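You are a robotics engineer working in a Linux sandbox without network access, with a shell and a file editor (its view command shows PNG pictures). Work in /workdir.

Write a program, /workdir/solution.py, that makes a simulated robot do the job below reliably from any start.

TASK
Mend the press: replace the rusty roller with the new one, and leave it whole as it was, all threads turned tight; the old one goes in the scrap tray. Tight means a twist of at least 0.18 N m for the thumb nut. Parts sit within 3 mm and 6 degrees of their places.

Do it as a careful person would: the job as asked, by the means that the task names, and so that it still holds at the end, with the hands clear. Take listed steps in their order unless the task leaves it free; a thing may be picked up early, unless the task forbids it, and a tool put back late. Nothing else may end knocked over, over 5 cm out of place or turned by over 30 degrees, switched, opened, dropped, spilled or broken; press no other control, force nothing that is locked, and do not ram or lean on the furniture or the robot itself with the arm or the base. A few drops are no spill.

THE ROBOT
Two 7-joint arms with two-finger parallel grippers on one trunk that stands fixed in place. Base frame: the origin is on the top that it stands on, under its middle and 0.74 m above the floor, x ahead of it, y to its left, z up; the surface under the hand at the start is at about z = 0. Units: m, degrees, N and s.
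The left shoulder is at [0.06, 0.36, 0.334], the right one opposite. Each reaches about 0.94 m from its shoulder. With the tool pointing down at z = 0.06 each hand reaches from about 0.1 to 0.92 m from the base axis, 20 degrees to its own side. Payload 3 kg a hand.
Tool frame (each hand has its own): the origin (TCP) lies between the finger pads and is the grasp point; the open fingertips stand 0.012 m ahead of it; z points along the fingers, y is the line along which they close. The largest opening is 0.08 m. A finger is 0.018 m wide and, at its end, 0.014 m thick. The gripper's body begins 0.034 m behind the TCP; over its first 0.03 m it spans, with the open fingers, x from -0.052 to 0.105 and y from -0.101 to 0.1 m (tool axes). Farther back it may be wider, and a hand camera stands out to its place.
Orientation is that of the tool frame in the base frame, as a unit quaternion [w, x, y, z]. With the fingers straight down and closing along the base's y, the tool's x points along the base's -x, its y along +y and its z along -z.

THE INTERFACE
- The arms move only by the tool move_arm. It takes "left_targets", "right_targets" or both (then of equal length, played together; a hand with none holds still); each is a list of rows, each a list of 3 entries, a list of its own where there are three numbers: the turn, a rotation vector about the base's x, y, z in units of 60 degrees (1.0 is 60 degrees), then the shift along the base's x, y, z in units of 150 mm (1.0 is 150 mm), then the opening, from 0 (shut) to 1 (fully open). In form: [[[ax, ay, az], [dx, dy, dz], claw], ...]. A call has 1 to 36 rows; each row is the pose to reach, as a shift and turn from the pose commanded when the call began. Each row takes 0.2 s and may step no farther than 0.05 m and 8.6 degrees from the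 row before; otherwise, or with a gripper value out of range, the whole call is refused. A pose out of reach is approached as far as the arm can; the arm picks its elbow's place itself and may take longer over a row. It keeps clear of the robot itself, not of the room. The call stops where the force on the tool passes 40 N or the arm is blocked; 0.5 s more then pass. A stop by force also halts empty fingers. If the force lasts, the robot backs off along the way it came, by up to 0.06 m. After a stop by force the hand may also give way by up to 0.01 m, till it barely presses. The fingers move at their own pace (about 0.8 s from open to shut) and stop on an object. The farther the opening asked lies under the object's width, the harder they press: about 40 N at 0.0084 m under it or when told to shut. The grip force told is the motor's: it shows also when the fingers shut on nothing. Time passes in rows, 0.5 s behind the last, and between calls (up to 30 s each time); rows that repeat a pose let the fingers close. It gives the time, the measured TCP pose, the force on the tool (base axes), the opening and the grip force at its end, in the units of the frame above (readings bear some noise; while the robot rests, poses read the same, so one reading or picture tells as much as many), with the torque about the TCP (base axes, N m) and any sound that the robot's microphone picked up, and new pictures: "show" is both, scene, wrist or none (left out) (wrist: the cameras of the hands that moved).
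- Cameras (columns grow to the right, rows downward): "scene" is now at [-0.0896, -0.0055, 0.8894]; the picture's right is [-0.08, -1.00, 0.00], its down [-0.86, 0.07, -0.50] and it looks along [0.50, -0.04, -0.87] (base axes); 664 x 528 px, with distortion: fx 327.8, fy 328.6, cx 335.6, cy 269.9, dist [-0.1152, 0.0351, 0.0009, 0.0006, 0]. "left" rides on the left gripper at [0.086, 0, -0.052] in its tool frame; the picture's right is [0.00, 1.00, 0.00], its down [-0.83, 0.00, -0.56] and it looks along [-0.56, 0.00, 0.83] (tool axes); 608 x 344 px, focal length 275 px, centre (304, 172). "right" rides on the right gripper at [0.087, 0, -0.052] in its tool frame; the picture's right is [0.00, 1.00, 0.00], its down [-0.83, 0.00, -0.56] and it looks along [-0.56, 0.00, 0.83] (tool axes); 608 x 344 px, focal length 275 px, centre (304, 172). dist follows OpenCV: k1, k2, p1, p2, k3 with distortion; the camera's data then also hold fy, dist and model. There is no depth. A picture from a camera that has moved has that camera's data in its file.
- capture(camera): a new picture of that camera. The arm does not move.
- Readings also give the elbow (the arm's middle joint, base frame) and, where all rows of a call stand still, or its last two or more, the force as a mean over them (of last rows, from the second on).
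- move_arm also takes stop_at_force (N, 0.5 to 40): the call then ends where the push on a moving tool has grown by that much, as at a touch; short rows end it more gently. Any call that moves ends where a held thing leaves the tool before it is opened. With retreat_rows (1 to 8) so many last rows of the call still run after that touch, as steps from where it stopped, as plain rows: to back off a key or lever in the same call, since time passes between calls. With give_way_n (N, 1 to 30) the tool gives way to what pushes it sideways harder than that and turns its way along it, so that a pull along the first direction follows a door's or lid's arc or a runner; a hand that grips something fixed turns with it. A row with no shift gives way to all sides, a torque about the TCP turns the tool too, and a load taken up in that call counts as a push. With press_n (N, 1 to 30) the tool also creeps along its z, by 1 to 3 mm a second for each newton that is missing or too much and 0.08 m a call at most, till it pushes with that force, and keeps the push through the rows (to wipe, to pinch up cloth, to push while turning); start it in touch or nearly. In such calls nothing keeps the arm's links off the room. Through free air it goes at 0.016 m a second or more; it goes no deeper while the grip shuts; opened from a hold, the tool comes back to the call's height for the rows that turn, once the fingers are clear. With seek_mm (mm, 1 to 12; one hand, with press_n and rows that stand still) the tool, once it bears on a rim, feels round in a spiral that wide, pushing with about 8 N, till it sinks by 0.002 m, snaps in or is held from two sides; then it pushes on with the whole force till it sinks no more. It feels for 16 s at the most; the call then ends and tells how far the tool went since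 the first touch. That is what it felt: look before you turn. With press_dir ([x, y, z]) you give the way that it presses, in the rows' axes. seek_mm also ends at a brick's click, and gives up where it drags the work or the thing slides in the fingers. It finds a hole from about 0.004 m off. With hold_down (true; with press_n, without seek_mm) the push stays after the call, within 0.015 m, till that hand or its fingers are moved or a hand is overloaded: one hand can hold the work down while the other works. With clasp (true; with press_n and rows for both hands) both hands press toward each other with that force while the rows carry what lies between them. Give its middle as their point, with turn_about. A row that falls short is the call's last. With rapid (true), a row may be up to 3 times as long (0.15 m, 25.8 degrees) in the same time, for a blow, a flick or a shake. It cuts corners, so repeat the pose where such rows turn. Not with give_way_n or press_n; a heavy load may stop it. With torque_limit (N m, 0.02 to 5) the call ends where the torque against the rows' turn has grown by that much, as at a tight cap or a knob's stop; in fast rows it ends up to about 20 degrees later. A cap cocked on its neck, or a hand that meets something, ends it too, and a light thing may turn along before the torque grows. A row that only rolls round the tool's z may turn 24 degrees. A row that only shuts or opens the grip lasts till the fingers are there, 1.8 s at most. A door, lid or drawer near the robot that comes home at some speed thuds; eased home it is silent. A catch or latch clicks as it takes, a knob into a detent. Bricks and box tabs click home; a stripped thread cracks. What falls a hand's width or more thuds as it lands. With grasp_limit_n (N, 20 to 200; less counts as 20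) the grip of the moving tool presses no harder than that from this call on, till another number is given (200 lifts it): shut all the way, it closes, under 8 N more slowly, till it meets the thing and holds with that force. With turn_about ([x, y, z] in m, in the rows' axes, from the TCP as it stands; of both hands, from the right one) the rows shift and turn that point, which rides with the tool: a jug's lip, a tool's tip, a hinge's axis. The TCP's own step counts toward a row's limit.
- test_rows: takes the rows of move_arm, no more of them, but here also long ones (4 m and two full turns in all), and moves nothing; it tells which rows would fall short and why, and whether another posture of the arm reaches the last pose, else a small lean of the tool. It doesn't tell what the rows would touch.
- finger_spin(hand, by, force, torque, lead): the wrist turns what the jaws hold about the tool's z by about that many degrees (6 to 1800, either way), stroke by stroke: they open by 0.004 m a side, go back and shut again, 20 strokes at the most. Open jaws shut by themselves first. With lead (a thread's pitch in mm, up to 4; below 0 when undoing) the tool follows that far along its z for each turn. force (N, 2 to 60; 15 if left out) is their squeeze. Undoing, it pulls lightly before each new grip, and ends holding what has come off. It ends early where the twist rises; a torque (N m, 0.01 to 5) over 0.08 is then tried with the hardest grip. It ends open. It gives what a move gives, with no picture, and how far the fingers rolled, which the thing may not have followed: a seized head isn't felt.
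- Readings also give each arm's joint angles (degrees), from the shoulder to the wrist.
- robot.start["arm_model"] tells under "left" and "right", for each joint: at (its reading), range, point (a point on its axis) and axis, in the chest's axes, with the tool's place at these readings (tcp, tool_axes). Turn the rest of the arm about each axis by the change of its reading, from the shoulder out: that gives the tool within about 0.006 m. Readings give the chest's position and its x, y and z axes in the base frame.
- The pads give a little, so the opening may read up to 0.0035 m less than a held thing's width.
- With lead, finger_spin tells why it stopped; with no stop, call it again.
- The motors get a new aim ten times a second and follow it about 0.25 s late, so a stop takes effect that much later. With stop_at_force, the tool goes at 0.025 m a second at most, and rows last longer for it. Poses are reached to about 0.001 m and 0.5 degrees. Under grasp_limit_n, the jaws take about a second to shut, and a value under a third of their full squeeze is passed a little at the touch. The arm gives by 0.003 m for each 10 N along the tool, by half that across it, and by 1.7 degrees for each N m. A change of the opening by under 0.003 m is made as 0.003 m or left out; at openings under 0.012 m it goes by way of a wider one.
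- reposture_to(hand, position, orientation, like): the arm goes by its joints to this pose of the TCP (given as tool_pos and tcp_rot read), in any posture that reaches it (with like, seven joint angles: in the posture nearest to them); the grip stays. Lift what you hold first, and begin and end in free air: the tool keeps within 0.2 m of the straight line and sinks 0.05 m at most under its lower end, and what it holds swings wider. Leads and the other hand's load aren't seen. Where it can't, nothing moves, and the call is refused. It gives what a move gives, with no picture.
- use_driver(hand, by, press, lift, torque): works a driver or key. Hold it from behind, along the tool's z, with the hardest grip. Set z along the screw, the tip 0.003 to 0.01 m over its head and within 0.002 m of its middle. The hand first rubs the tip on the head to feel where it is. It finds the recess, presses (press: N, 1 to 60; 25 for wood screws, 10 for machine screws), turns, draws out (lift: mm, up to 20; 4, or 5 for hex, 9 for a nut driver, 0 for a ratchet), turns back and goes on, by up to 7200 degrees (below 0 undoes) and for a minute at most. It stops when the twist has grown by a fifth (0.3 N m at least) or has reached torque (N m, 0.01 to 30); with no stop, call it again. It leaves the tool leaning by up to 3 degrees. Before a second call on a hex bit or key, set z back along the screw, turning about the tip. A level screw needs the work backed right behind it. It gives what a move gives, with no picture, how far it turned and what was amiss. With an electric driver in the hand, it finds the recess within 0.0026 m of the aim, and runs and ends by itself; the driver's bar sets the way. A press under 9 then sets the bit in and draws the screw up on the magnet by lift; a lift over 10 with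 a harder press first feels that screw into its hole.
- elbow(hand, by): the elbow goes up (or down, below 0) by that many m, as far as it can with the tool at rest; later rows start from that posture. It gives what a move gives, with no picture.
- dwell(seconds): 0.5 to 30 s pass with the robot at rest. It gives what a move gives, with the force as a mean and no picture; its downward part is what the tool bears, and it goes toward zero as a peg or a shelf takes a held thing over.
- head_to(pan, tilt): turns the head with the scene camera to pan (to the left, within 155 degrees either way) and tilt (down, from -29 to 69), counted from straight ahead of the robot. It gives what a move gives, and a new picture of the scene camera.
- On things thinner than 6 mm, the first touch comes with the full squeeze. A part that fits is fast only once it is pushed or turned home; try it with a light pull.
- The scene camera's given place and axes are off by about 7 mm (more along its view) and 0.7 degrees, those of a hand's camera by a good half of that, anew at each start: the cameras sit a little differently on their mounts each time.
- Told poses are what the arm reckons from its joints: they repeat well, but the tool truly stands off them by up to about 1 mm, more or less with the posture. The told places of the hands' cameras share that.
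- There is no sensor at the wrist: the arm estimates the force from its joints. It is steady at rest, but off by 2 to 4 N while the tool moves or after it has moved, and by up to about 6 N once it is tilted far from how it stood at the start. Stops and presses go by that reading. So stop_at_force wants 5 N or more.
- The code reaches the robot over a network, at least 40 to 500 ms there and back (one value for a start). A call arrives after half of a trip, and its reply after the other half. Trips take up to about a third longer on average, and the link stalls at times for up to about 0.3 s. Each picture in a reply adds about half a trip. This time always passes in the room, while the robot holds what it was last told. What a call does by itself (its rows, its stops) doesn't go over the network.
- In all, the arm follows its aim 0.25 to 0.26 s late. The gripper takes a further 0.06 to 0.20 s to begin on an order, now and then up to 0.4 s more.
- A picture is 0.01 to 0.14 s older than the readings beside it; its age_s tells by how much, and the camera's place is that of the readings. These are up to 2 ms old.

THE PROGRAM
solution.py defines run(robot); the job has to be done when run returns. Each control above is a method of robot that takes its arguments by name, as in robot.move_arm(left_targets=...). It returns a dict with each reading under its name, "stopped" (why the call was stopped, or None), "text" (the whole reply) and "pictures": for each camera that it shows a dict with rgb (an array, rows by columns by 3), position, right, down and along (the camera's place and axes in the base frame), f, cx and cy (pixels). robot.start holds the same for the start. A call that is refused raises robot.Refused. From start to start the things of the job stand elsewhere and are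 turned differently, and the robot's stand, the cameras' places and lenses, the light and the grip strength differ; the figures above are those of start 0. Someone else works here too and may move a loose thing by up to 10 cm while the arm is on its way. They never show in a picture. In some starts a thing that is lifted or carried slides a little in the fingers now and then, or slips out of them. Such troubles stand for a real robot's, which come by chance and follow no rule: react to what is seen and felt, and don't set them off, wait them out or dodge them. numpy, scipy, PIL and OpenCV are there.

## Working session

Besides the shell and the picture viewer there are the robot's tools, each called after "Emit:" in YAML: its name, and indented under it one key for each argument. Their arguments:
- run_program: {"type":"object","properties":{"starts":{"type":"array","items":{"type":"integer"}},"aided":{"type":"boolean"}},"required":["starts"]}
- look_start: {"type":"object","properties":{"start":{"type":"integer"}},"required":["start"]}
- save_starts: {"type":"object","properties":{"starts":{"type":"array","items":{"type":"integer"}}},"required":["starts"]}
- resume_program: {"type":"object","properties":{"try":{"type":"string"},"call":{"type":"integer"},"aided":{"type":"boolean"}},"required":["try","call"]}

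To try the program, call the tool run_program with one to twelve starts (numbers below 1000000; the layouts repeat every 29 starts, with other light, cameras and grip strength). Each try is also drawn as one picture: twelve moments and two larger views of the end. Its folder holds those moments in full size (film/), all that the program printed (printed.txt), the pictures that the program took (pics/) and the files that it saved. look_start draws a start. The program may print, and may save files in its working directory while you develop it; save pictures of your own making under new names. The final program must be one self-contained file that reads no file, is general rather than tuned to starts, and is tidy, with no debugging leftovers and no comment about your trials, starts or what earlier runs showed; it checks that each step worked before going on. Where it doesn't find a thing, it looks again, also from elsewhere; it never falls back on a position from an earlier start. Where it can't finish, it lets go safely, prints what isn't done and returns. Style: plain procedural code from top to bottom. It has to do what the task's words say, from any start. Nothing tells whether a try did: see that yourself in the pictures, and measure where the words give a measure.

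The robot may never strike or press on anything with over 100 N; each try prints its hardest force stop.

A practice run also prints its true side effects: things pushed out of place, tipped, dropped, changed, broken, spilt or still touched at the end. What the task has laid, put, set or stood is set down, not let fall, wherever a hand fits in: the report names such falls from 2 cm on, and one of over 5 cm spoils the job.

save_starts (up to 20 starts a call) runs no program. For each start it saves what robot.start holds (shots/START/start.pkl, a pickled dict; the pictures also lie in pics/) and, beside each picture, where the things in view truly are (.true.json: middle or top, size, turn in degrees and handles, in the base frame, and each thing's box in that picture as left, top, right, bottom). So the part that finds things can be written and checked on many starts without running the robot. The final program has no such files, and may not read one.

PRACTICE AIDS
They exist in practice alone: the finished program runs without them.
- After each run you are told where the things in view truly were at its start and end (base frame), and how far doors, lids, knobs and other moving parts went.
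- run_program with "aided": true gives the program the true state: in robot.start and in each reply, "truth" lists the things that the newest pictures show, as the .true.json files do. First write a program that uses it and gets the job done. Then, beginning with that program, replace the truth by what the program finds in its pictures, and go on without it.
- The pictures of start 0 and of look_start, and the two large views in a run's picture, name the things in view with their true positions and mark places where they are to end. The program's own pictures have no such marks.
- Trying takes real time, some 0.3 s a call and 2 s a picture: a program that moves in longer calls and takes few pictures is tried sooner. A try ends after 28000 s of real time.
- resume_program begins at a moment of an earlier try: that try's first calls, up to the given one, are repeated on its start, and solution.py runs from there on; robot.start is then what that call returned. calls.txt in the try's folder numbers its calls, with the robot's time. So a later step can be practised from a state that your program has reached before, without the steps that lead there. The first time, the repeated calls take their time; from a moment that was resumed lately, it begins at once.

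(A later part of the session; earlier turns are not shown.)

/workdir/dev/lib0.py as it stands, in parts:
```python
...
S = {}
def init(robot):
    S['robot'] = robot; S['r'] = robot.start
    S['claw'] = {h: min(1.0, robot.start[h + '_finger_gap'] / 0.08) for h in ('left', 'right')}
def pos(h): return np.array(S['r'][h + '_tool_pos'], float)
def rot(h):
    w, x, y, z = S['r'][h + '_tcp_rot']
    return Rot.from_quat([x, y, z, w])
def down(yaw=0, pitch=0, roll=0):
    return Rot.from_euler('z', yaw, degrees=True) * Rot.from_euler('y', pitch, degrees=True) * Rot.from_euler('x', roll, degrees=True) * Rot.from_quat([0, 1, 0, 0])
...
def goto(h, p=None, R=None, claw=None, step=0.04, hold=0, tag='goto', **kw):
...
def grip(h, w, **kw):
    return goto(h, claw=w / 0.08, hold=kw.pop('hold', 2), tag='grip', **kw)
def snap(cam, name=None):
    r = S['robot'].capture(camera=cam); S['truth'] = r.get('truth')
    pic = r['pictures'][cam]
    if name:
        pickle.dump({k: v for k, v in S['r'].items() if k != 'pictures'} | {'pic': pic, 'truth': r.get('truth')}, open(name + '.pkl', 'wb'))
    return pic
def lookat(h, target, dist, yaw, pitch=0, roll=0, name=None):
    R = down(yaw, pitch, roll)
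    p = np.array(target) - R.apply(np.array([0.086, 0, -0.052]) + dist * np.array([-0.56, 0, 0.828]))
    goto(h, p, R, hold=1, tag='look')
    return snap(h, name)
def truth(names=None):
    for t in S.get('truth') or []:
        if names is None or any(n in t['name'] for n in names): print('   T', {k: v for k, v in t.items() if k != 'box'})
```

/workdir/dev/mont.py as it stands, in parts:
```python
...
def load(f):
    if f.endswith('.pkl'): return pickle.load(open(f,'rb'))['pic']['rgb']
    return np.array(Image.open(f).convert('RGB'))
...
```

View /workdir/v/m.png

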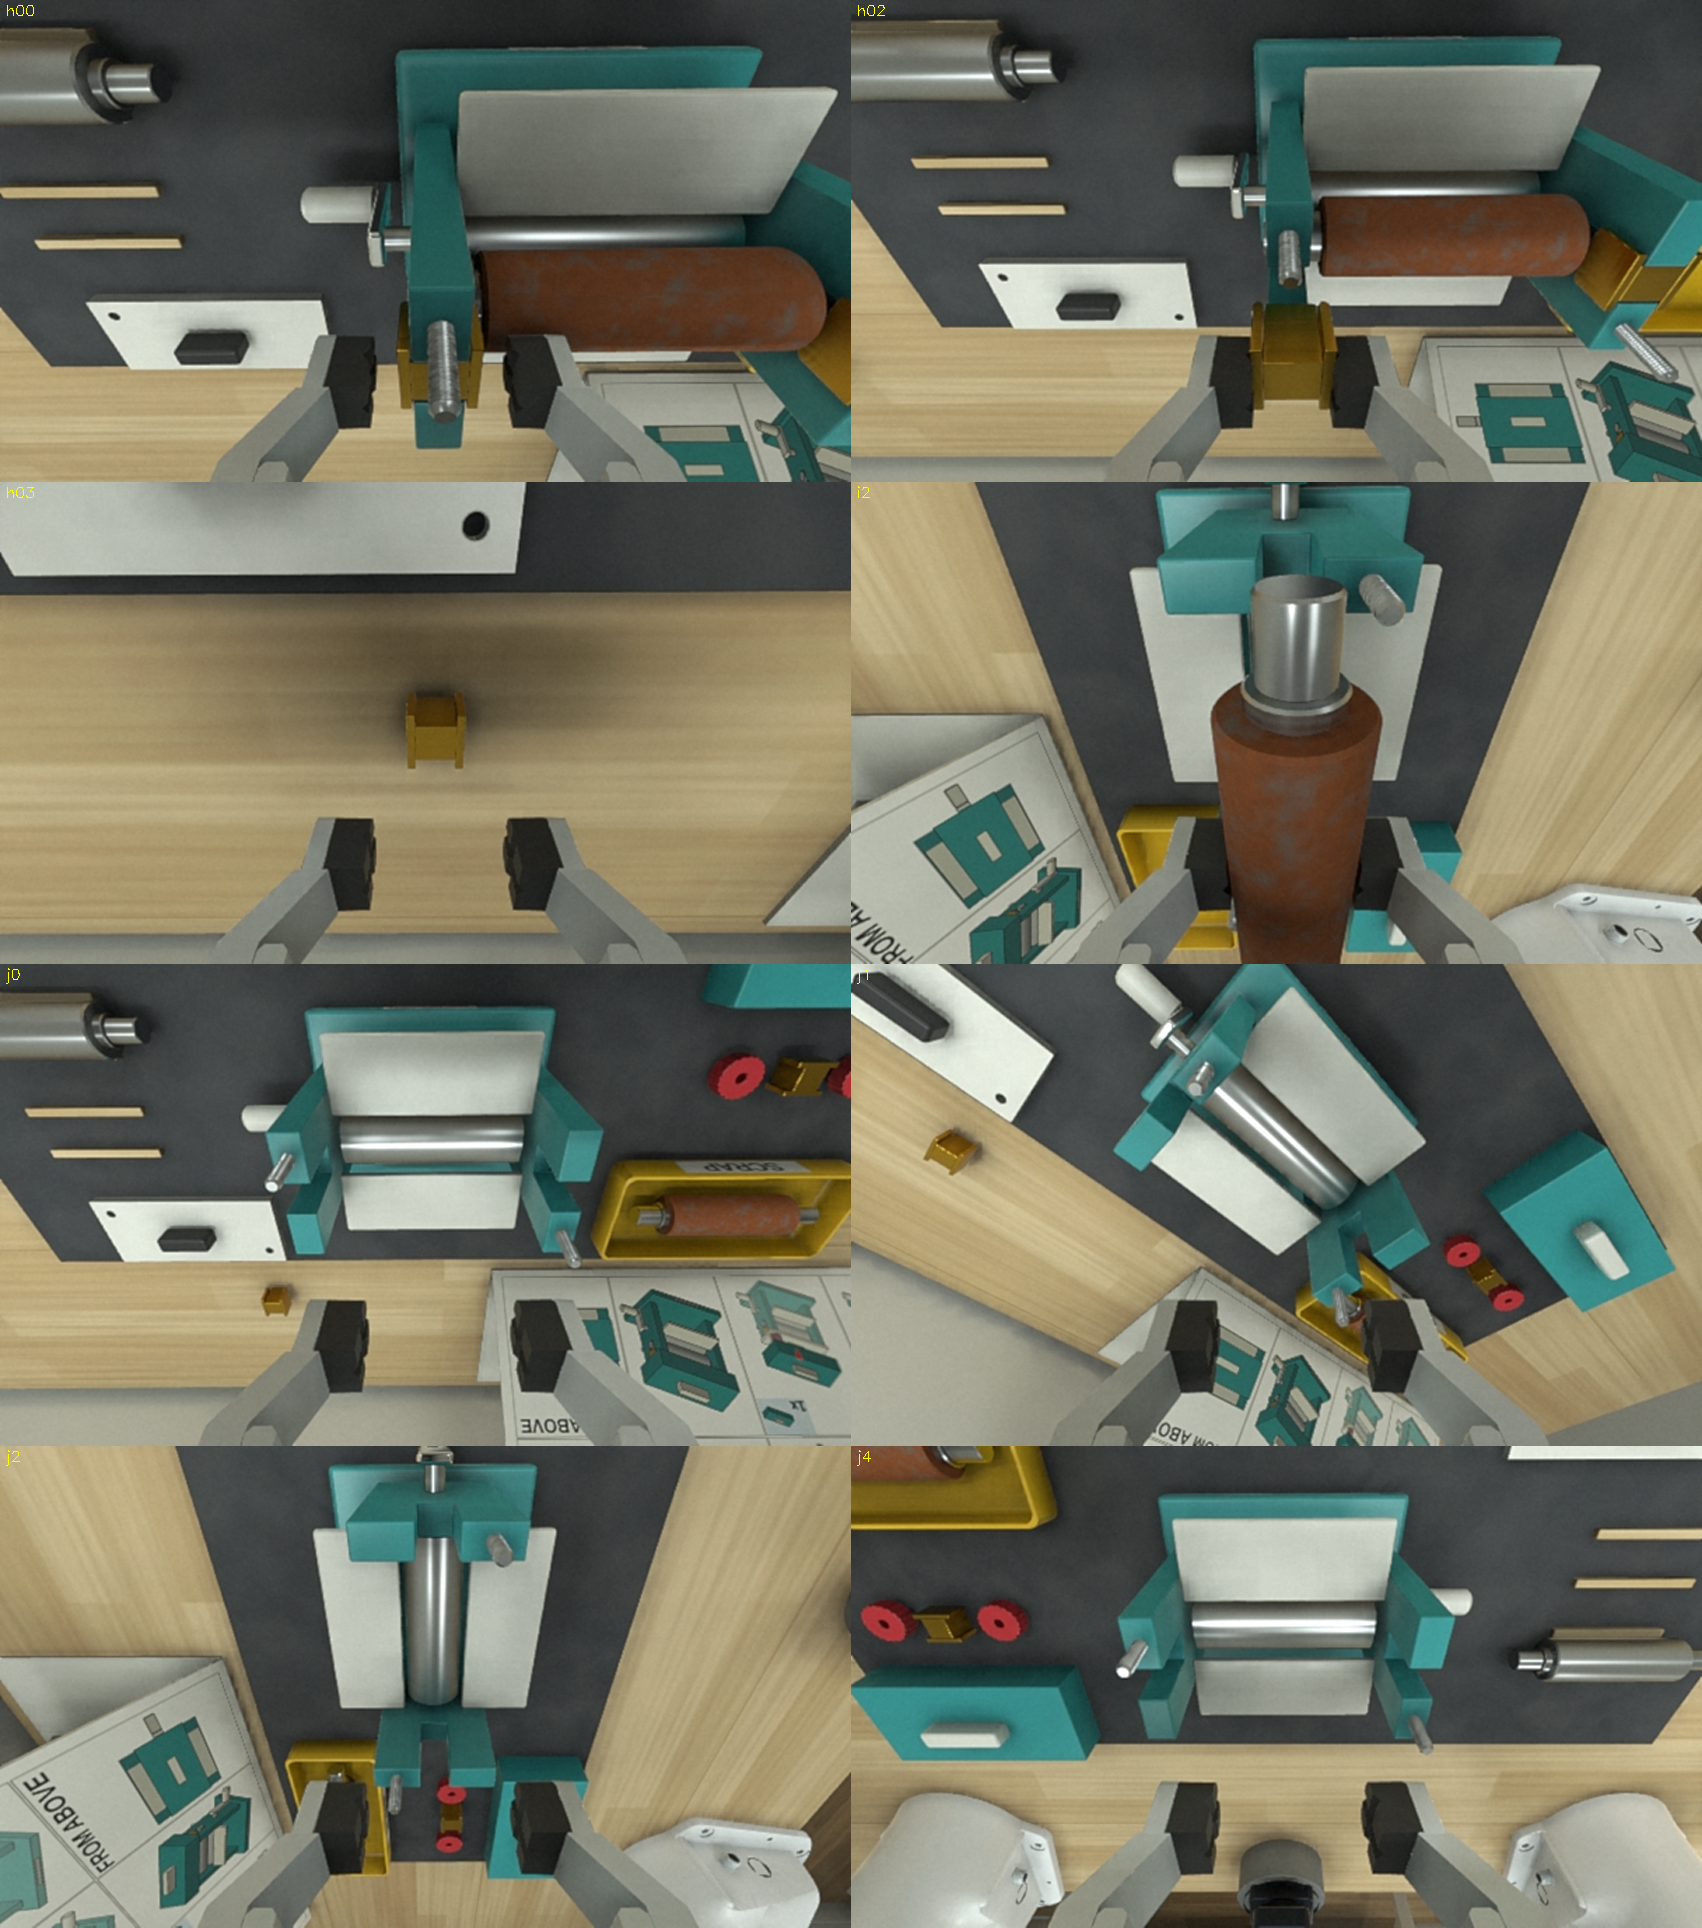

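```bash
cd /workdir/dev && cat > geo.py <<'EOF'
"""Offline: fit dimensions + camera mount from saved views."""
import numpy as np, cv2, pickle
from scipy.spatial.transform import Rotation as Rot
from scipy.ndimage import map_coordinates
from PIL import Image
def box(x0,x1,y0,y1,z0,z1): return ('b',np.array([(x0+x1)/2,(y0+y1)/2,(z0+z1)/2]),np.abs([(x1-x0)/2,(y1-y0)/2,(z1-z0)/2]),0)
def cyl(c,ax,r,h):
    half=np.full(3,float(r)); half[ax]=h
    return ('c',np.array(c,float),half,ax)
def inside(prims,P):
    m=np.zeros(len(P),bool)
    for k,c,h,ax in prims:
        d=P-c; ok=(np.abs(d)<h).all(1)
        if k=='c': ok&=(d**2).sum(1)-d[:,ax]**2<h[(ax+1)%3]**2
        m|=ok
    return m
def hidden(prims,P,eye,eps=0.0003):
    D=eye-P; D=np.where(np.abs(D)<1e-9,1e-9,D); m=np.zeros(len(P),bool)
    for k,c,h,ax in prims:
        h=h-eps; O=P-c
        a=(-h-O)/D; b=(h-O)/D
        lo=np.minimum(a,b).max(1); hi=np.maximum(a,b).min(1)
        if k=='c':
            o=np.delete(O,ax,1); d=np.delete(D,ax,1)
            A=(d*d).sum(1); B=(o*d).sum(1); C=(o*o).sum(1)-h[(ax+1)%3]**2
            q=B*B-A*C; s=np.sqrt(np.maximum(q,0))
            lo=np.maximum(lo,(-B-s)/A); hi=np.where(q>0,np.minimum(hi,(-B+s)/A),-1)
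        m|=(hi>np.maximum(lo,0))&(lo<1)
    return m
def edges(prims,eye,n=10):
    P=[];T=[];N1=[];N2=[];L=[]; E=np.eye(3); t=np.linspace(-.85,.85,n)[:,None]; o=np.ones((n,1))
    for k,c,h,ax in prims:
        if k=='b':
            for a in range(3):
                i,j=(a+1)%3,(a+2)%3
                for s in(-1,1):
                    for u in(-1,1):
                        P.append(c+s*h[i]*E[i]+u*h[j]*E[j]+t*h[a]*E[a]);T.append(o*E[a]);N1.append(o*s*E[i]);N2.append(o*u*E[j]);L.append(np.zeros(n))
        else:
            i,j=(ax+1)%3,(ax+2)%3; r=h[i]; an=np.arange(3*n)[:,None]*2*np.pi/(3*n)
            rad=np.cos(an)*E[i]+np.sin(an)*E[j]
            for s in(-1,1):
                P.append(c+r*rad+s*h[ax]*E[ax]);T.append(np.cross(E[ax],rad));N1.append(rad);N2.append(0*rad+s*E[ax]);L.append(np.zeros(3*n))
            v=eye-c; b=np.arctan2(v[j],v[i]); w=np.arccos(min(1,r/np.hypot(v[i],v[j])))
            for s in(-1,1):
                d=np.cos(b+s*w)*E[i]+np.sin(b+s*w)*E[j]
                P.append(c+r*d+t*h[ax]*E[ax]);T.append(o*E[ax]);N1.append(o*d);N2.append(o*d);L.append(np.ones(n))
    P,T,N1,N2,L=[np.concatenate(x) for x in(P,T,N1,N2,L)]
    e=0.0002
    a,b,c=inside(prims,P+e*(N1+N2)),inside(prims,P+e*(N1-N2)),inside(prims,P+e*(N2-N1))
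    ok=np.where(L>0,~a,~((~a&(b|c))|(a&b&c)))
    return P,T,ok
def view(f):
    d=pickle.load(open(f,'rb')); p=d['pic']; h='left' if 'left' in f or f.split('/')[-1][0]=='l' else 'right'
    w,x,y,z=d[h+'_tcp_rot']
    return dict(rgb=p['rgb'],c=np.array(p['position']),R=np.array([p['right'],p['down'],p['along']]),f=p['f'],cx=p['cx'],cy=p['cy'],tp=np.array(d[h+'_tool_pos']),tR=Rot.from_quat([x,y,z,w]).as_matrix(),gap=d[h+'_finger_gap'],name=f,img=np.sqrt(cv2.GaussianBlur(p['rgb'].astype(np.float32),(0,0),0.6)+8))
def cam(v,m):
    return v['c']+v['R'].T@m[:3], Rot.from_rotvec(m[3:6]).as_matrix()@v['R']
def proj(v,m,P):
    c,R=cam(v,m); q=(P-c)@R.T
    return q[:,:2]/q[:,2:]*v['f']+[v['cx']-.5,v['cy']-.5]
def fingers(v):
    g=v['gap']/2
    return [box(-.012,.012,s*(g-.001),s*(g+.017),-.04,.0135) for s in(-1,1)]+[box(-.012,.012,s*(g+.008),s*(g+.04),-.05,-.004) for s in(-1,1)]
def search(v,uv,n,rng):
    s=np.arange(-rng-1,rng+1.01,.5); t=np.stack([-n[:,1],n[:,0]],1)
    prof=0
    for k in(-1.5,0,1.5):
        xy=(uv[:,None]+s[None,:,None]*n[:,None]+k*t[:,None]).astype(np.float32)
        prof=prof+cv2.remap(v['img'],xy[...,0],xy[...,1],cv2.INTER_LINEAR,borderMode=cv2.BORDER_REPLICATE)/3
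    g=np.linalg.norm(prof[:,2:]-prof[:,:-2],axis=2); s=s[1:-1]
    pk=(g[:,1:-1]>=g[:,:-2])&(g[:,1:-1]>g[:,2:])
    sc=pk*g[:,1:-1]*np.exp(-.5*(s[1:-1]/(.7*rng))**2); i=sc.argmax(1)+1; r=np.arange(len(uv))
    a,b,c=g[r,i-1],g[r,i],g[r,i+1]
    return s[i]+.25*(a-c)/np.minimum(a-2*b+c,-1e-6), np.where(sc.max(1)>0,b,0)
def solve(items,p0,free,rngs=(8,6,4,3,2,2),thr=.5):
    """items: list of (view, model(p)->(prims,R,t), occl(p)->list of (prims,R,t))"""
    p=dict(p0)
    M=lambda p:np.array([p['m%d'%i] for i in range(6)])
    def pts(it,p):
        v=it[0]; prims,R,t=it[1](p); eye=cam(v,M(p))[0]
        P,T,ok=edges(prims,(eye-t)@R)
        return P@R.T+t,T@R.T,ok,prims,R,t,eye
    for rng in rngs:
        J=[];r=[];dbg=[]
        for it in items:
            v=it[0]; P,T,ok,prims,R,t,eye=pts(it,p)
            for pr,Ro,to in [(prims,R,t),(fingers(v),v['tR'],v['tp'])]+(it[2](p) if len(it)>2 else []):
                ok=ok&~hidden(pr,(P-to)@Ro,(eye-to)@Ro)
            uv=proj(v,M(p),P); ok&=(uv>2).all(1)&(uv<[605,341]).all(1)
            d=proj(v,M(p),P+1e-4*T)-uv; d/=np.linalg.norm(d,axis=1)[:,None]+1e-12; n=np.stack([d[:,1],-d[:,0]],1)
            idx=np.where(ok)[0]; off,st=search(v,uv[idx],n[idx],rng); good=st>thr
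            dbg.append((v,uv[idx],n[idx],off,good)); idx=idx[good]
            Ji=[]
            for k in free:
                q=dict(p); q[k]+=1e-5
                Ji.append(((proj(v,M(q),pts(it,q)[0][idx])-uv[idx])*n[idx]).sum(1)/1e-5)
            J.append(np.array(Ji).T); r.append(off[good])
        J=np.vstack(J); r=np.concatenate(r); dx=np.zeros(len(free))
        for _ in range(10):
            w=1/(1+((r-J@dx)/(rng/5))**2); H=J.T@(J*w[:,None])+np.eye(len(free))*1e3
            dx=np.linalg.solve(H,J.T@(w*r))
        for k,x in zip(free,dx): p[k]+=x
    print('n',len(r),'med',np.median(np.abs(r-J@dx)).round(3),' '.join(f"{k}={p[k]*1000:.2f}({s*500:.2f})" for k,s in zip(free,np.sqrt(np.diag(np.linalg.inv(H))))))
    return p,dbg
def draw(d,crop=None,sc=3):
    v,uv,n,off,good=d
    im=cv2.resize(v['rgb'],None,fx=sc,fy=sc,interpolation=cv2.INTER_CUBIC)
    for u,g,o in zip(uv,good,off):
        cv2.circle(im,tuple(((u+.5)*sc-.5).round().astype(int)),1,(0,255,0) if g and abs(o)<.8 else (255,0,255),-1)
    if crop is None:
        a=np.maximum(uv.min(0)-15,0).astype(int); b=(uv.max(0)+15).astype(int); crop=(a[0],a[1],b[0],b[1])
    return im[crop[1]*sc:crop[3]*sc,crop[0]*sc:crop[2]*sc]
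def sheet(ims,out,width=1800):
    rows=[];cur=[];x=0
    for a in ims:
        if x+a.shape[1]>width and cur: rows.append(cur);cur=[];x=0
        cur.append(a);x+=a.shape[1]+4
    rows.append(cur)
    W=np.zeros((sum(max(a.shape[0] for a in r)+4 for r in rows),max(sum(a.shape[1]+4 for a in r) for r in rows),3),np.uint8);y=0
    for r in rows:
        x=0
        for a in r: W[y:y+a.shape[0],x:x+a.shape[1]]=a;x+=a.shape[1]+4
        y+=max(a.shape[0] for a in r)+4
    Image.fromarray(W).save(out)
EOF
cat > g1.py <<'EOF'
from geo import *
I=np.eye(3)
def frame(p):
    pr=[box(-p['bx'],p['bx'],-p['by'],p['by'],.009,p['bz'])]
    for s in(-1,1):
        pr+=[box(-p['wx'],p['wx'],s*p['wi'],s*p['wo'],p['bz'],p['sz'])]
        for u in(-1,1): pr+=[box(u*p['sx'],u*p['wx'],s*p['wi'],s*p['wo'],p['sz'],p['wz']), ]
        pr+=[box(s*p['t0'],s*p['t1'],-p['ty'],p['ty'],p['tz']-.003,p['tz'])]
        pr+=[cyl([s*.02,s*.06,(p['wz']+.153)/2],2,p['sr'],(.153-p['wz'])/2)]
    pr+=[cyl([0,0,.065],1,p['lr'],p['ll'])]
    return pr,I,np.array([p['x'],p['y'],0])
p=dict(x=.355,y=0,bx=.06,by=.075,bz=.017,wx=.032,wi=.053,wo=.067,sz=.094,sx=.008,wz=.131,t0=.015,t1=.06,ty=.052,tz=.082,sr=.003,lr=.016,ll=.048,**{'m%d'%i:0 for i in range(6)})
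V=[view(f'../runs/008_start0/j{i}.pkl') for i in range(5)]
items=[(v,frame) for v in V]
ms=['m%d'%i for i in range(6)]
if __name__=='__main__':
    p,d=solve(items,p,ms+['wx'],rngs=(10,8,6,4))
    p,d=solve(items,p,ms+'x y bx by bz wx wi wo sz sx t0 t1 ty tz sr lr ll'.split(),rngs=(6,4,3,3,2,2))
    pickle.dump(p,open('p.pkl','wb'))
    sheet([draw(d[i]) for i in(0,1,2)],'../v/m.png')
EOF
python3 g1.py
```

```text
n 3209 med 1.102 m0=-3.33(0.06) m1=5.44(0.06) m2=-4.30(0.04) m3=-1.55(0.30) m4=2.86(0.32) m5=-4.93(0.22) wx=31.72(0.03)
n 3241 med 0.355 m0=-3.33(0.06) m1=4.81(0.08) m2=-5.19(0.07) m3=-0.02(0.46) m4=4.04(0.31) m5=-3.80(0.21) x=355.45(0.01) y=-0.84(0.01) bx=60.21(0.08) by=75.21(0.08) bz=17.53(0.45) wx=31.92(0.03) wi=53.29(0.03) wo=67.10(0.03) sz=93.83(0.15) sx=8.06(0.02) t0=18.11(0.04) t1=58.25(0.04) ty=52.93(0.05) tz=79.12(0.10) sr=2.45(0.02) lr=15.74(0.07) ll=49.67(0.06)
```

View /workdir/v/m.png

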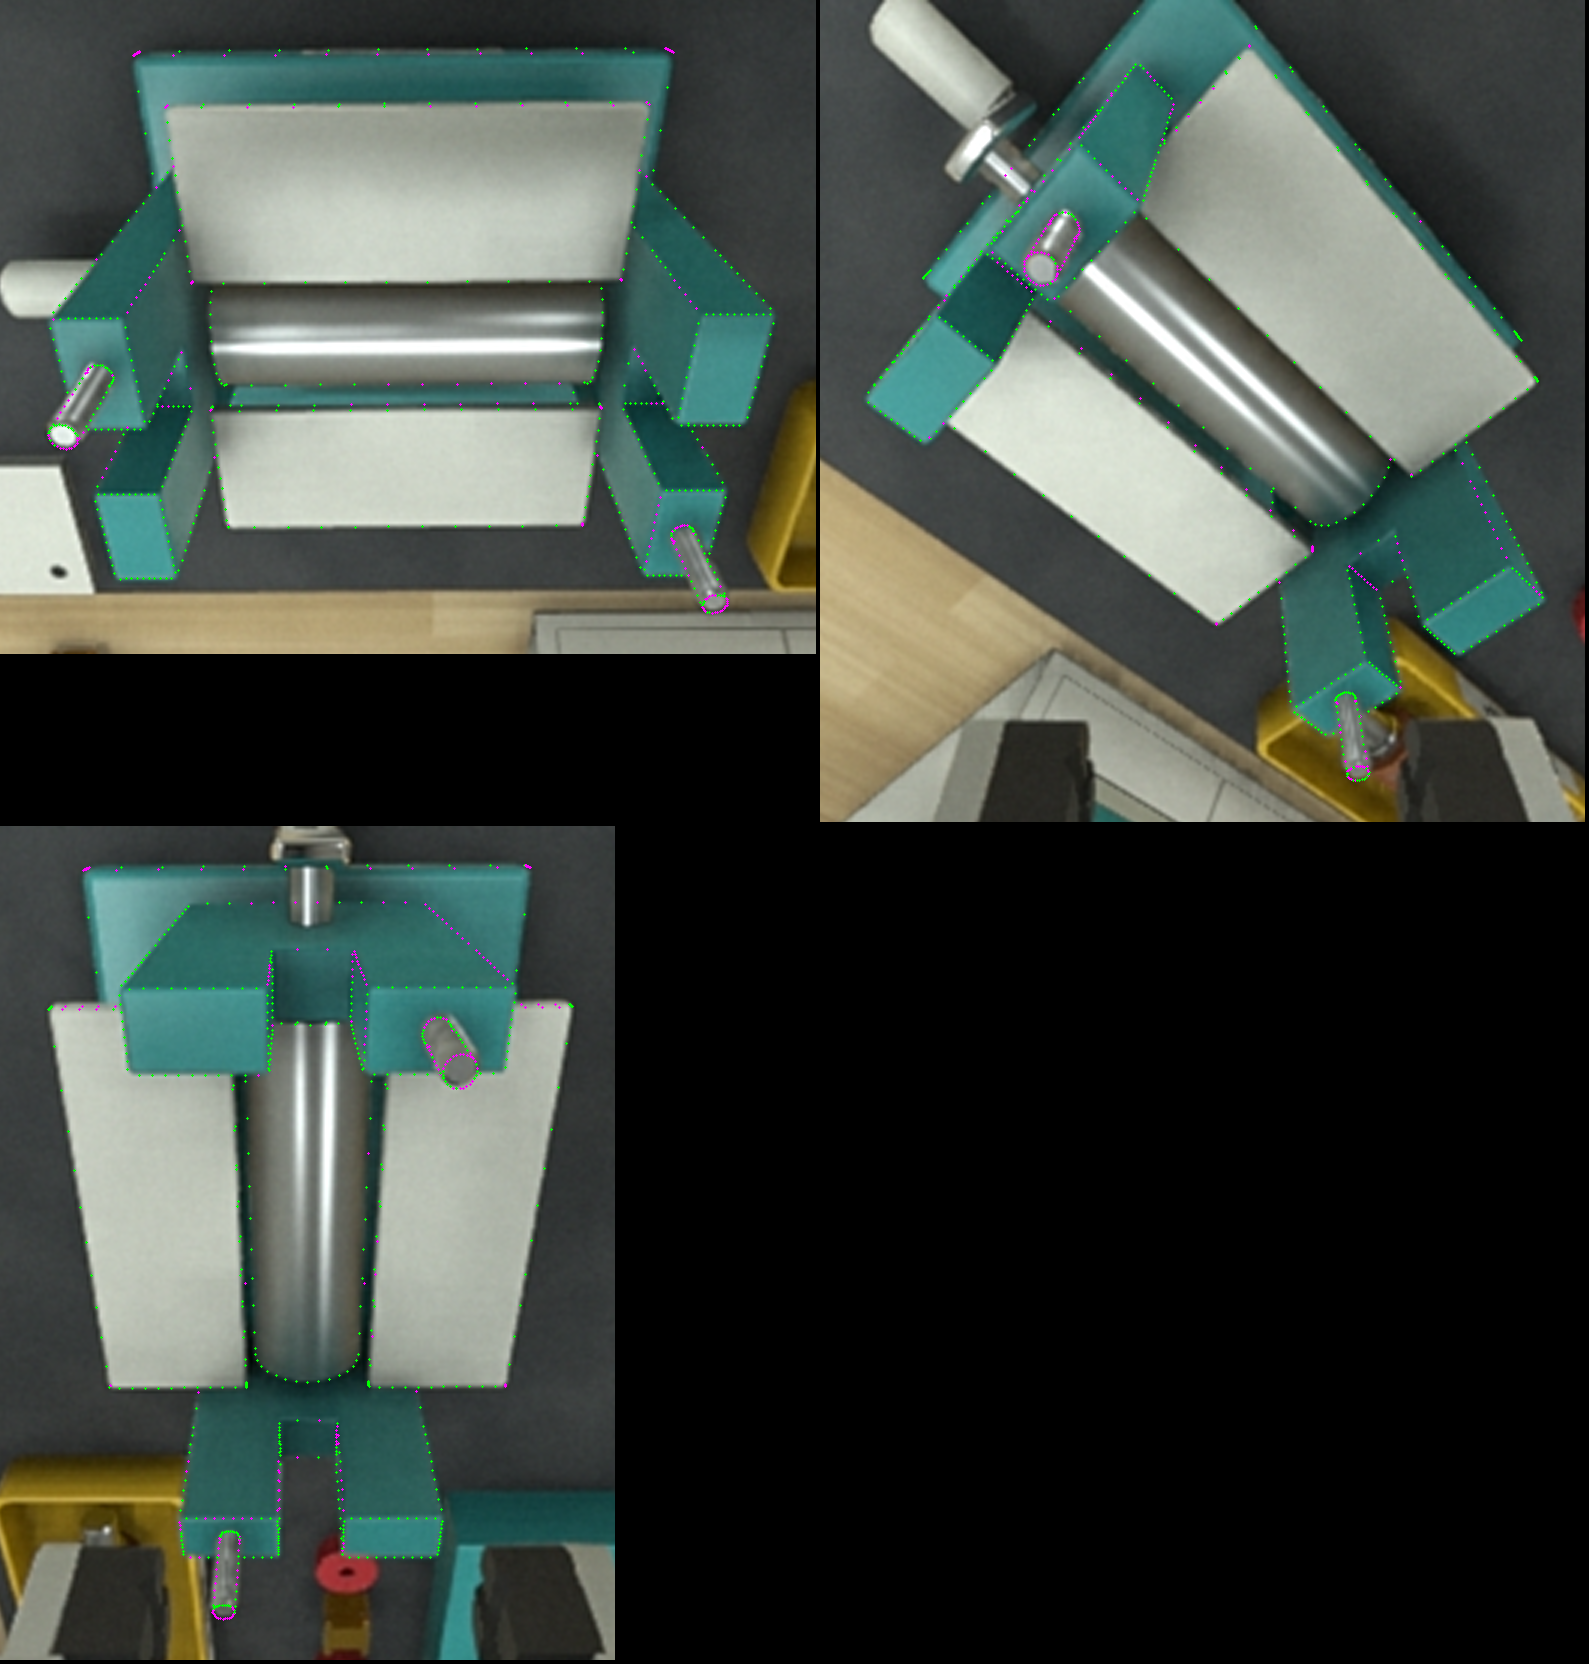

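```bash
cd /workdir/dev && cat > g2.py <<'EOF'
from g1 import *
p=pickle.load(open('p.pkl','rb'))
p['sr']=.003
p,d=solve(items,p,ms+'x y wz wx wi wo sz sx tz'.split(),rngs=(3,2,2))
def at(p,k,z=0): return Rot.from_euler('z',p.get(k+'a',0)).as_matrix(),np.array([p['x']+p.get(k+'x',0),p['y']+p.get(k+'y',0),z])
def cover(p): return [box(-p['cw'],p['cw'],-p['cl'],p['cl'],p['c0'],p['c1']),box(-p['hw'],p['hw'],-p['hl'],p['hl'],p['c1'],p['h1'])],*at(p,'C')
def plate(p): return [box(-p['pw'],p['pw'],-p['pl'],p['pl'],p['p0'],p['p1']),box(-p['gw'],p['gw'],-p['gl'],p['gl'],p['p1'],p['g1'])],*at(p,'P')
def nut(s): return lambda p:([cyl([0,0,(p['n0']+p['n1'])/2],2,p['nr'],(p['n1']-p['n0'])/2)],I,np.array([p['x']+s*p['nx'],p['y']+s*p['ny'],0]))
def blockp(p): return [box(-p['kw'],p['kw'],-p['ki'],p['ki'],p['k0'],p['k1'])]+[box(-p['kx'],p['kx'],s*p['ki'],s*p['ko'],p['k0'],p['k1']) for s in(-1,1)]
def block(s): return lambda p:(blockp(p),I,np.array([p['x']+p['Kx%d'%s],p['y']+s*.06+p['Ky%d'%s],0]))
def rollp(p): return [cyl([0,0,0],1,p['rr'],p['rl']),cyl([0,0,0],1,p['or'],p['ol']),cyl([0,0,0],1,p['jr'],p['jl'])]
def rusty(p): return rollp(p),*at(p,'R',p['Rz'])
p.update(cw=.0375,cl=.0775,c0=.131,c1=.163,hw=.007,hl=.025,h1=.181,Cx=0,Cy=0,Ca=0,pw=.032,pl=.072,p0=.132,p1=.138,gw=.006,gl=.018,g1=.158,Px=0,Py=0,Pa=0,n0=.139,n1=.155,nr=.0135,nx=.02,ny=.06,
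 kw=.0075,ki=.0075,k0=.109,k1=.131,kx=.012,ko=.0105,rr=.016,rl=.048,ol=.0525,jr=.0075,jl=.069,Rx=0,Ry=0,Ra=0,Rz=.102,**{'or':.0105,'Kx1':0,'Kx-1':0,'Ky1':0,'Ky-1':0})
A=[view(f'../runs/003_start0/a{i}.pkl') for i in range(7)]
p,d=solve([(v,cover) for v in A],p,'cw cl c0 c1 hw hl h1 Cx Cy Ca'.split(),rngs=(6,4,3,2,2)); out=[draw(d[2])]
C=[view(f'../runs/004_start0/c{i}.pkl') for i in range(5)]
nuts=lambda p:[nut(1)(p),nut(-1)(p)]
p,d=solve([(v,plate,nuts) for v in C],p,'pw pl p0 p1 gw gl g1 Px Py Pa'.split(),rngs=(6,4,3,2,2)); out+=[draw(d[1])]
p,d=solve([(v,nut(s),lambda p:[plate(p)]) for v in C for s in(-1,1)],p,'n0 n1 nr nx ny'.split(),rngs=(6,4,3,2,2)); out+=[draw(d[0],sc=5),draw(d[1],sc=5)]
G=[view(f'../runs/007_start0/g{i}.pkl') for i in range(5)]
p,d=solve([(v,block(s),lambda p:[frame(p),rusty(p)]) for v in G for s in(-1,1)],p,'kw ki k1 kx ko Kx1 Kx-1 Ky1 Ky-1'.split(),rngs=(4,3,2,2)); out+=[draw(d[0],sc=6),draw(d[4],sc=6)]
p,d=solve([(v,rusty,lambda p:[frame(p),block(1)(p),block(-1)(p)]) for v in G],p,'rr rl Rx Ry Rz Ra'.split(),rngs=(4,3,2,2))
def held(fn): return lambda p:(fn(p),Rot.from_rotvec([p['Ha'],p['Hb'],p['Hc']]).as_matrix(),np.array([p['Hx'],p['Hy'],p['Hz']]))
v=view('../runs/008_start0/i2.pkl'); p.update(Ha=0,Hb=0,Hc=0,Hx=v['tp'][0],Hy=v['tp'][1],Hz=v['tp'][2]-.002); print(v['tp'])
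p,d=solve([(v,held(rollp))],p,'Hx Hy Hz Hc'.split(),rngs=(8,6,4,3,2,2))
p,d=solve([(v,held(rollp))],p,'Hx Hy Hz Hc or ol jr jl'.split(),rngs=(6,4,3,2,2)); out+=[draw(d[0],sc=3)]
v=view('../runs/008_start0/h02.pkl'); p.update(Ha=0,Hb=0,Hc=0,Hx=v['tp'][0],Hy=v['tp'][1],Hz=v['tp'][2]-.1325); print(v['tp'])
p,d=solve([(v,held(blockp))],p,'Hx Hy Hz'.split(),rngs=(8,6,4,3,2,2))
p,d=solve([(v,held(blockp))],p,'Hx Hy ki kw k0 ko kx'.split(),rngs=(3,2,2)); out+=[draw(d[0],sc=6)]
pickle.dump(p,open('p2.pkl','wb'))
sheet(out,'../v/m.png')
EOF
python3 g2.py
```

```text
n 3202 med 0.351 m0=-3.56(0.06) m1=6.07(0.07) m2=-6.24(0.05) m3=-2.10(0.33) m4=2.89(0.31) m5=-4.17(0.20) x=355.42(0.01) y=-0.82(0.01) wz=132.72(0.06) wx=31.86(0.02) wi=53.21(0.03) wo=66.98(0.03) sz=95.42(0.15) sx=8.05(0.02) tz=80.51(0.08)
n 1032 med 0.302 cw=37.48(0.03) cl=77.74(0.04) c0=132.72(0.12) c1=164.73(0.06) hw=6.75(0.04) hl=27.61(0.04) h1=180.89(0.06) Cx=0.57(0.02) Cy=-0.20(0.03) Ca=-1.86(0.59)
n 708 med 0.285 pw=32.00(0.04) pl=72.11(0.03) p0=132.69(0.19) p1=141.48(0.06) gw=5.81(0.03) gl=19.05(0.03) g1=158.31(0.07) Px=0.41(0.02) Py=-0.08(0.02) Pa=-2.89(0.61)
n 596 med 0.442 n0=145.73(0.09) n1=156.51(0.06) nr=13.57(0.02) nx=20.09(0.03) ny=60.01(0.02)
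n 1338 med 0.346 kw=7.55(0.03) ki=7.67(0.03) k1=132.55(0.03) kx=11.96(0.02) ko=10.40(0.02) Kx1=-0.34(0.02) Kx-1=-0.26(0.02) Ky1=-0.09(0.04) Ky-1=-0.09(0.02)
n 283 med 0.247 rr=15.80(0.04) rl=46.37(0.04) Rx=-0.55(0.04) Ry=-0.05(0.04) Rz=103.23(0.08) Ra=-0.55(1.17)
[ 0.3547 -0.0004  0.1699]
n 67 med 0.678 Hx=355.08(0.07) Hy=-1.15(0.06) Hz=168.80(0.15) Hc=-5.28(1.24)
n 78 med 0.227 Hx=355.34(0.05) Hy=-2.97(0.16) Hz=169.73(0.17) Hc=-0.42(0.97) or=9.25(0.05) ol=50.52(0.10) jr=6.77(0.05) jl=67.45(0.12)
[ 0.3555 -0.0598  0.1694]
n 94 med 0.347 Hx=357.46(0.29) Hy=-60.19(0.04) Hz=35.52(0.21)
n 98 med 0.26 Hx=357.46(0.05) Hy=-60.25(0.04) ki=7.38(0.05) kw=7.64(0.09) k0=93.42(0.35) ko=10.18(0.10) kx=12.02(0.06)
```

View /workdir/v/m.png

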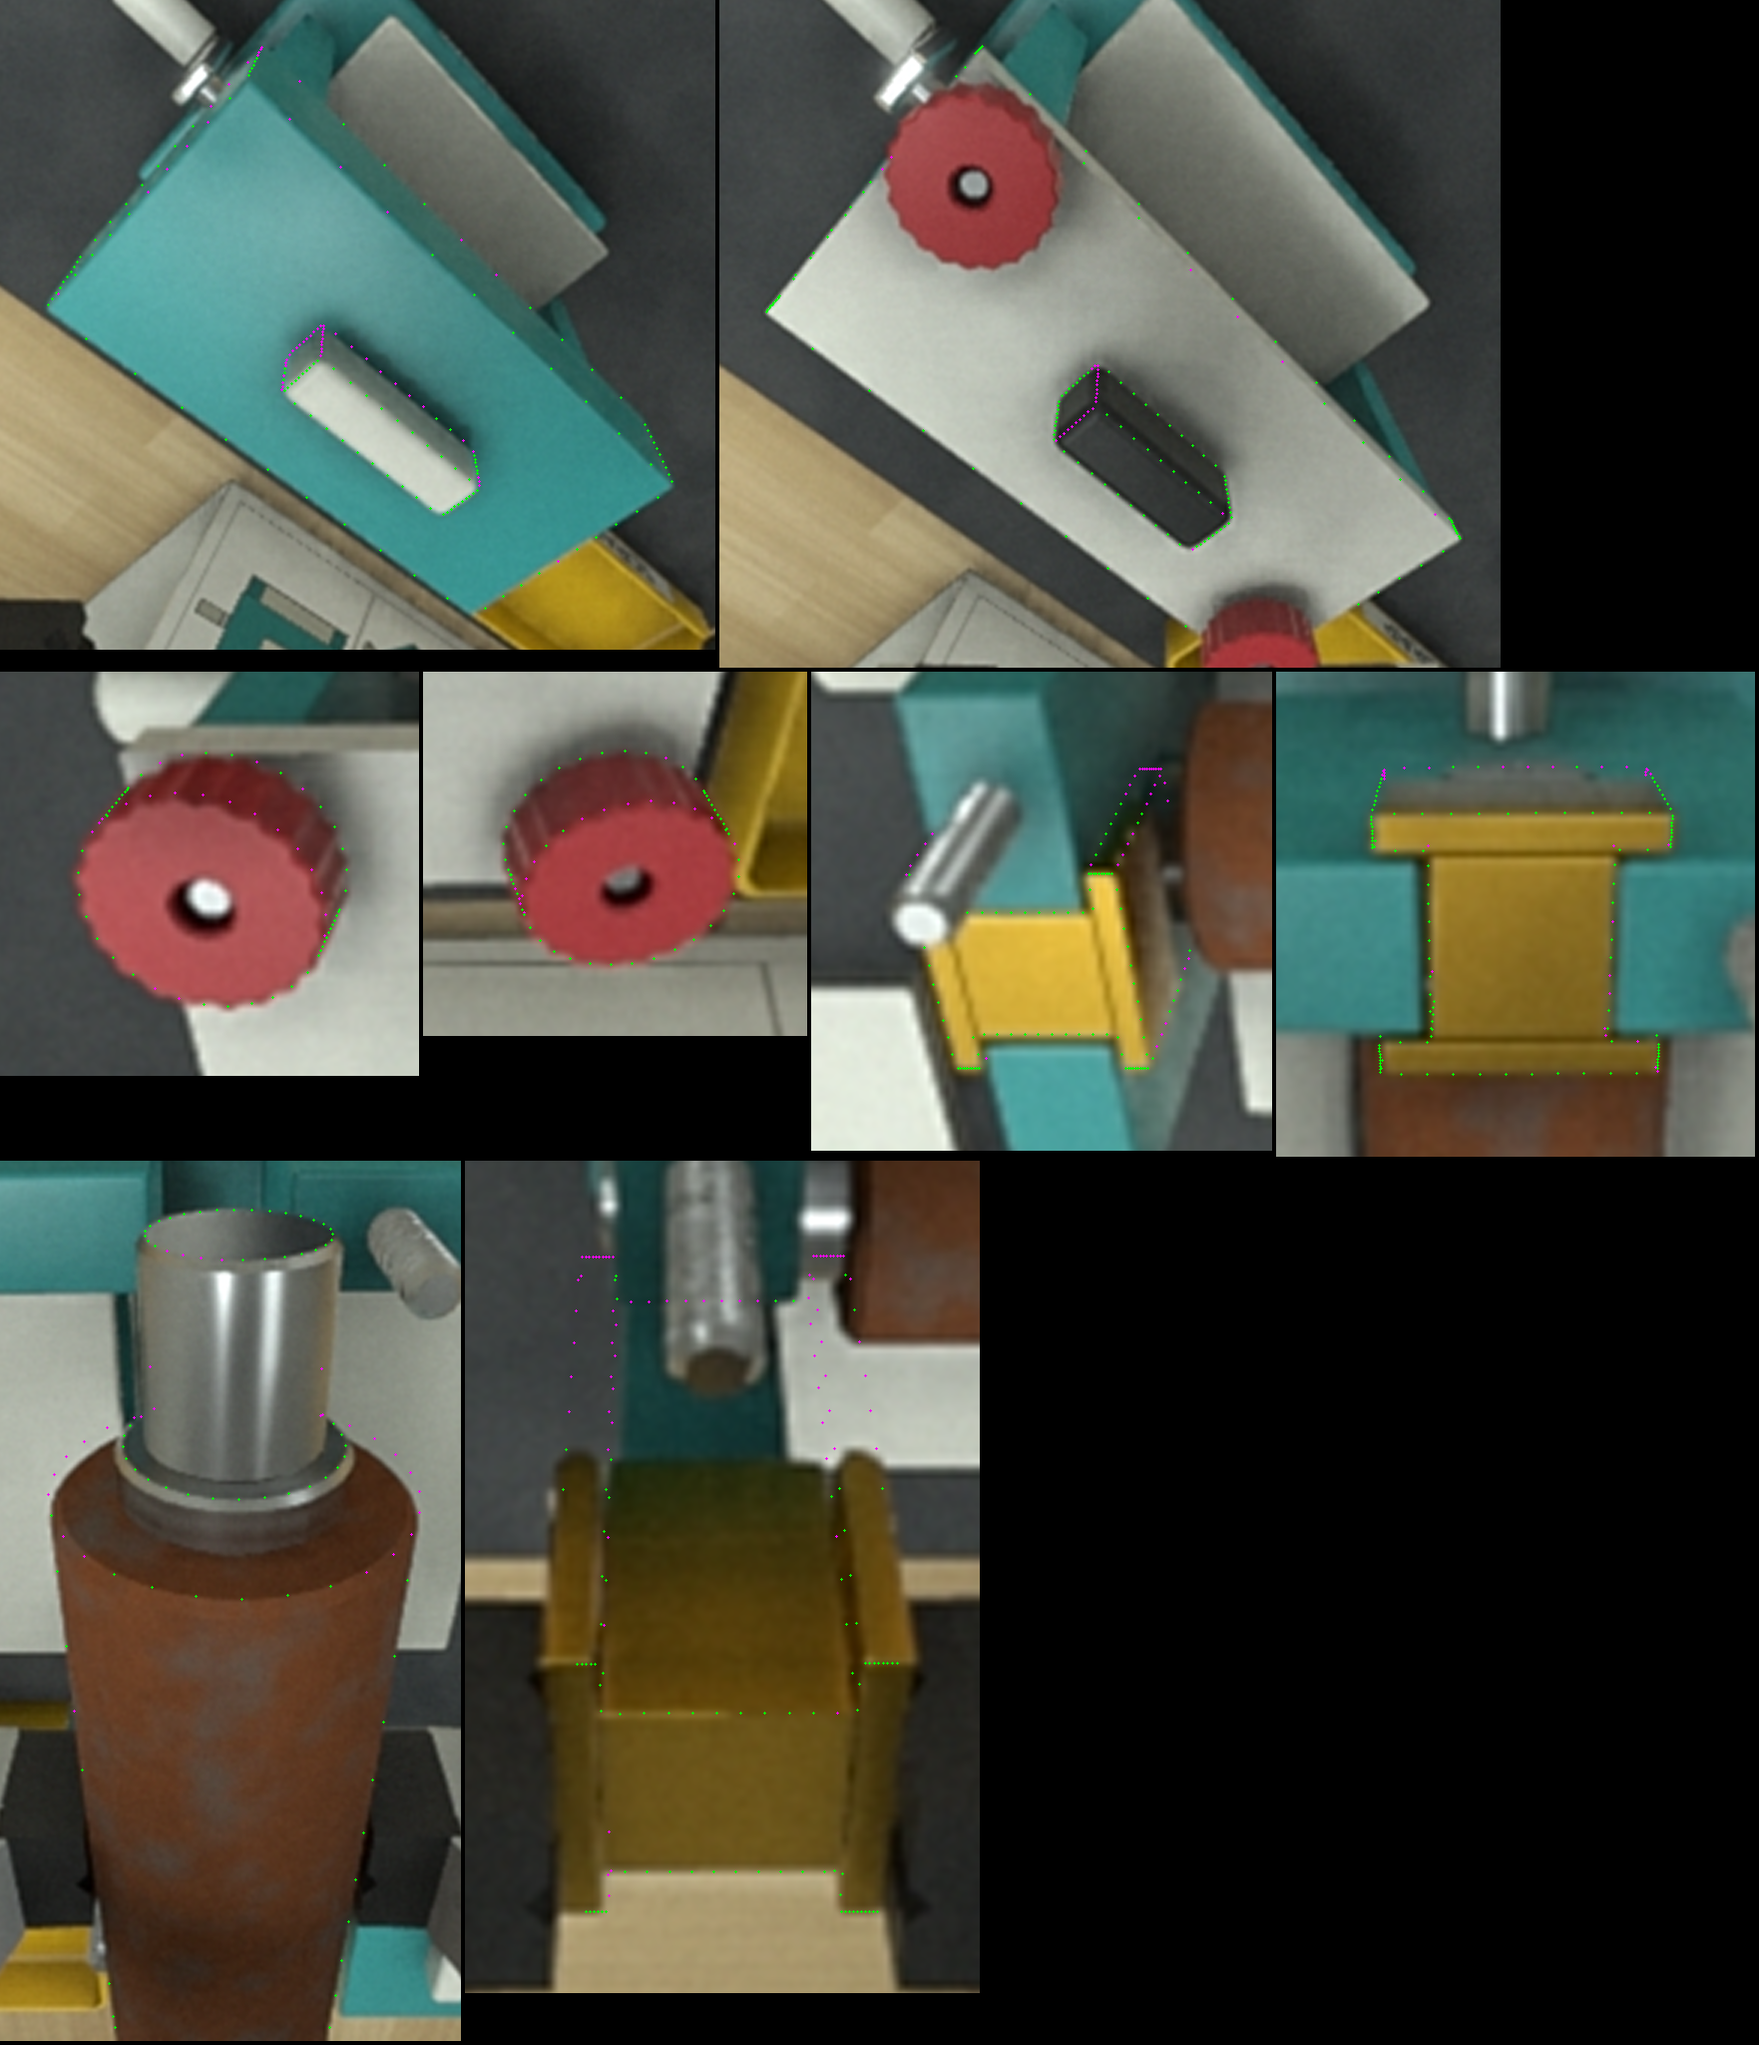

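```bash
cd /workdir/dev && cat > e7.py <<'EOF'
def run(robot):
    init(robot)
    c = np.array([0.355, 0.0, 0.0])
    h = 'right'
    S['claw'][h] = 1
    lookat(h, c + [0, 0, 0.125], 0.2, 90, -25, name='k0')
    lookat(h, c + [0, 0, 0.125], 0.2, 90, 25, name='k1')
    lookat(h, c + [0, 0, 0.125], 0.2, 90, 0, 20, name='k2')
    lookat(h, c + [0, 0, 0.125], 0.2, 90, 0, -20, name='k3')
    lookat(h, c + [0, 0, 0.125], 0.3, 90, name='k4')
    goto(h, [0.5, -0.2, 0.25], down(90))
    lookat(h, [0.554, -0.15, 0.011], 0.13, 90, -25, name='k5')
    lookat(h, [0.554, -0.15, 0.011], 0.13, 45, -20, name='k6')
    lookat(h, [0.465, -0.2, 0.02], 0.17, 90, -20, name='k7')
    lookat(h, [0.465, -0.2, 0.02], 0.17, 135, 0, name='k8')
    goto(h, [0.5, -0.2, 0.25], down(90))
    goto(h, [0.334, 0.199, 0.25], down(90), claw=0.5)
    goto(h, [0.334, 0.199, 0.05], down(90))
    goto(h, [0.334, 0.1995, 0.0235], down(90), hold=1, stop_at_force=8)
    grip(h, 0)
    goto(h, [0.334, 0.199, 0.25], down(90))
    snap(h, 'k9')
    goto(h, [0.42, -0.05, 0.32], down(180), hold=1)
    snap(h, 'k10'); truth(['nut'])
    n = pos(h) + [0, 0, -0.005]
    goto('left', [0.42, 0.35, 0.38], down(-90))
    lookat('left', n, 0.16, -90, -50, name='l3')
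    lookat('left', n, 0.16, -90, -65, name='l4')
    goto('left', [0.42, 0.35, 0.38], down(-90))
    goto(h, [0.334, 0.199, 0.25], down(90))
    goto(h, [0.334, 0.199, 0.04], down(90))
    goto(h, [0.334, 0.1995, 0.015], down(90), stop_at_force=6, step=0.003)
    grip(h, 0.04)
    goto(h, [0.334, 0.199, 0.25], down(90))
    goto(h, [0.254, 0.2407, 0.25], down(90))
    goto(h, [0.254, 0.2407, 0.056], down(90), hold=1)
    grip(h, 0)
    goto(h, [0.254, 0.2407, 0.25], down(90))
    goto(h, [0.42, -0.12, 0.38], down(90))
    goto(h, [0.42, -0.12, 0.38], down(90, -60), hold=1)
    snap(h, 'k11'); truth(['cover'])
    n = pos(h) + rot(h).apply([0, 0, 0.03])
    lookat('left', n, 0.22, -90, -45, name='l5')
    goto('left', [0.42, 0.35, 0.38], down(-90))
EOF
cat lib0.py e7.py > ../solution.py
```

```text
(no output)
```

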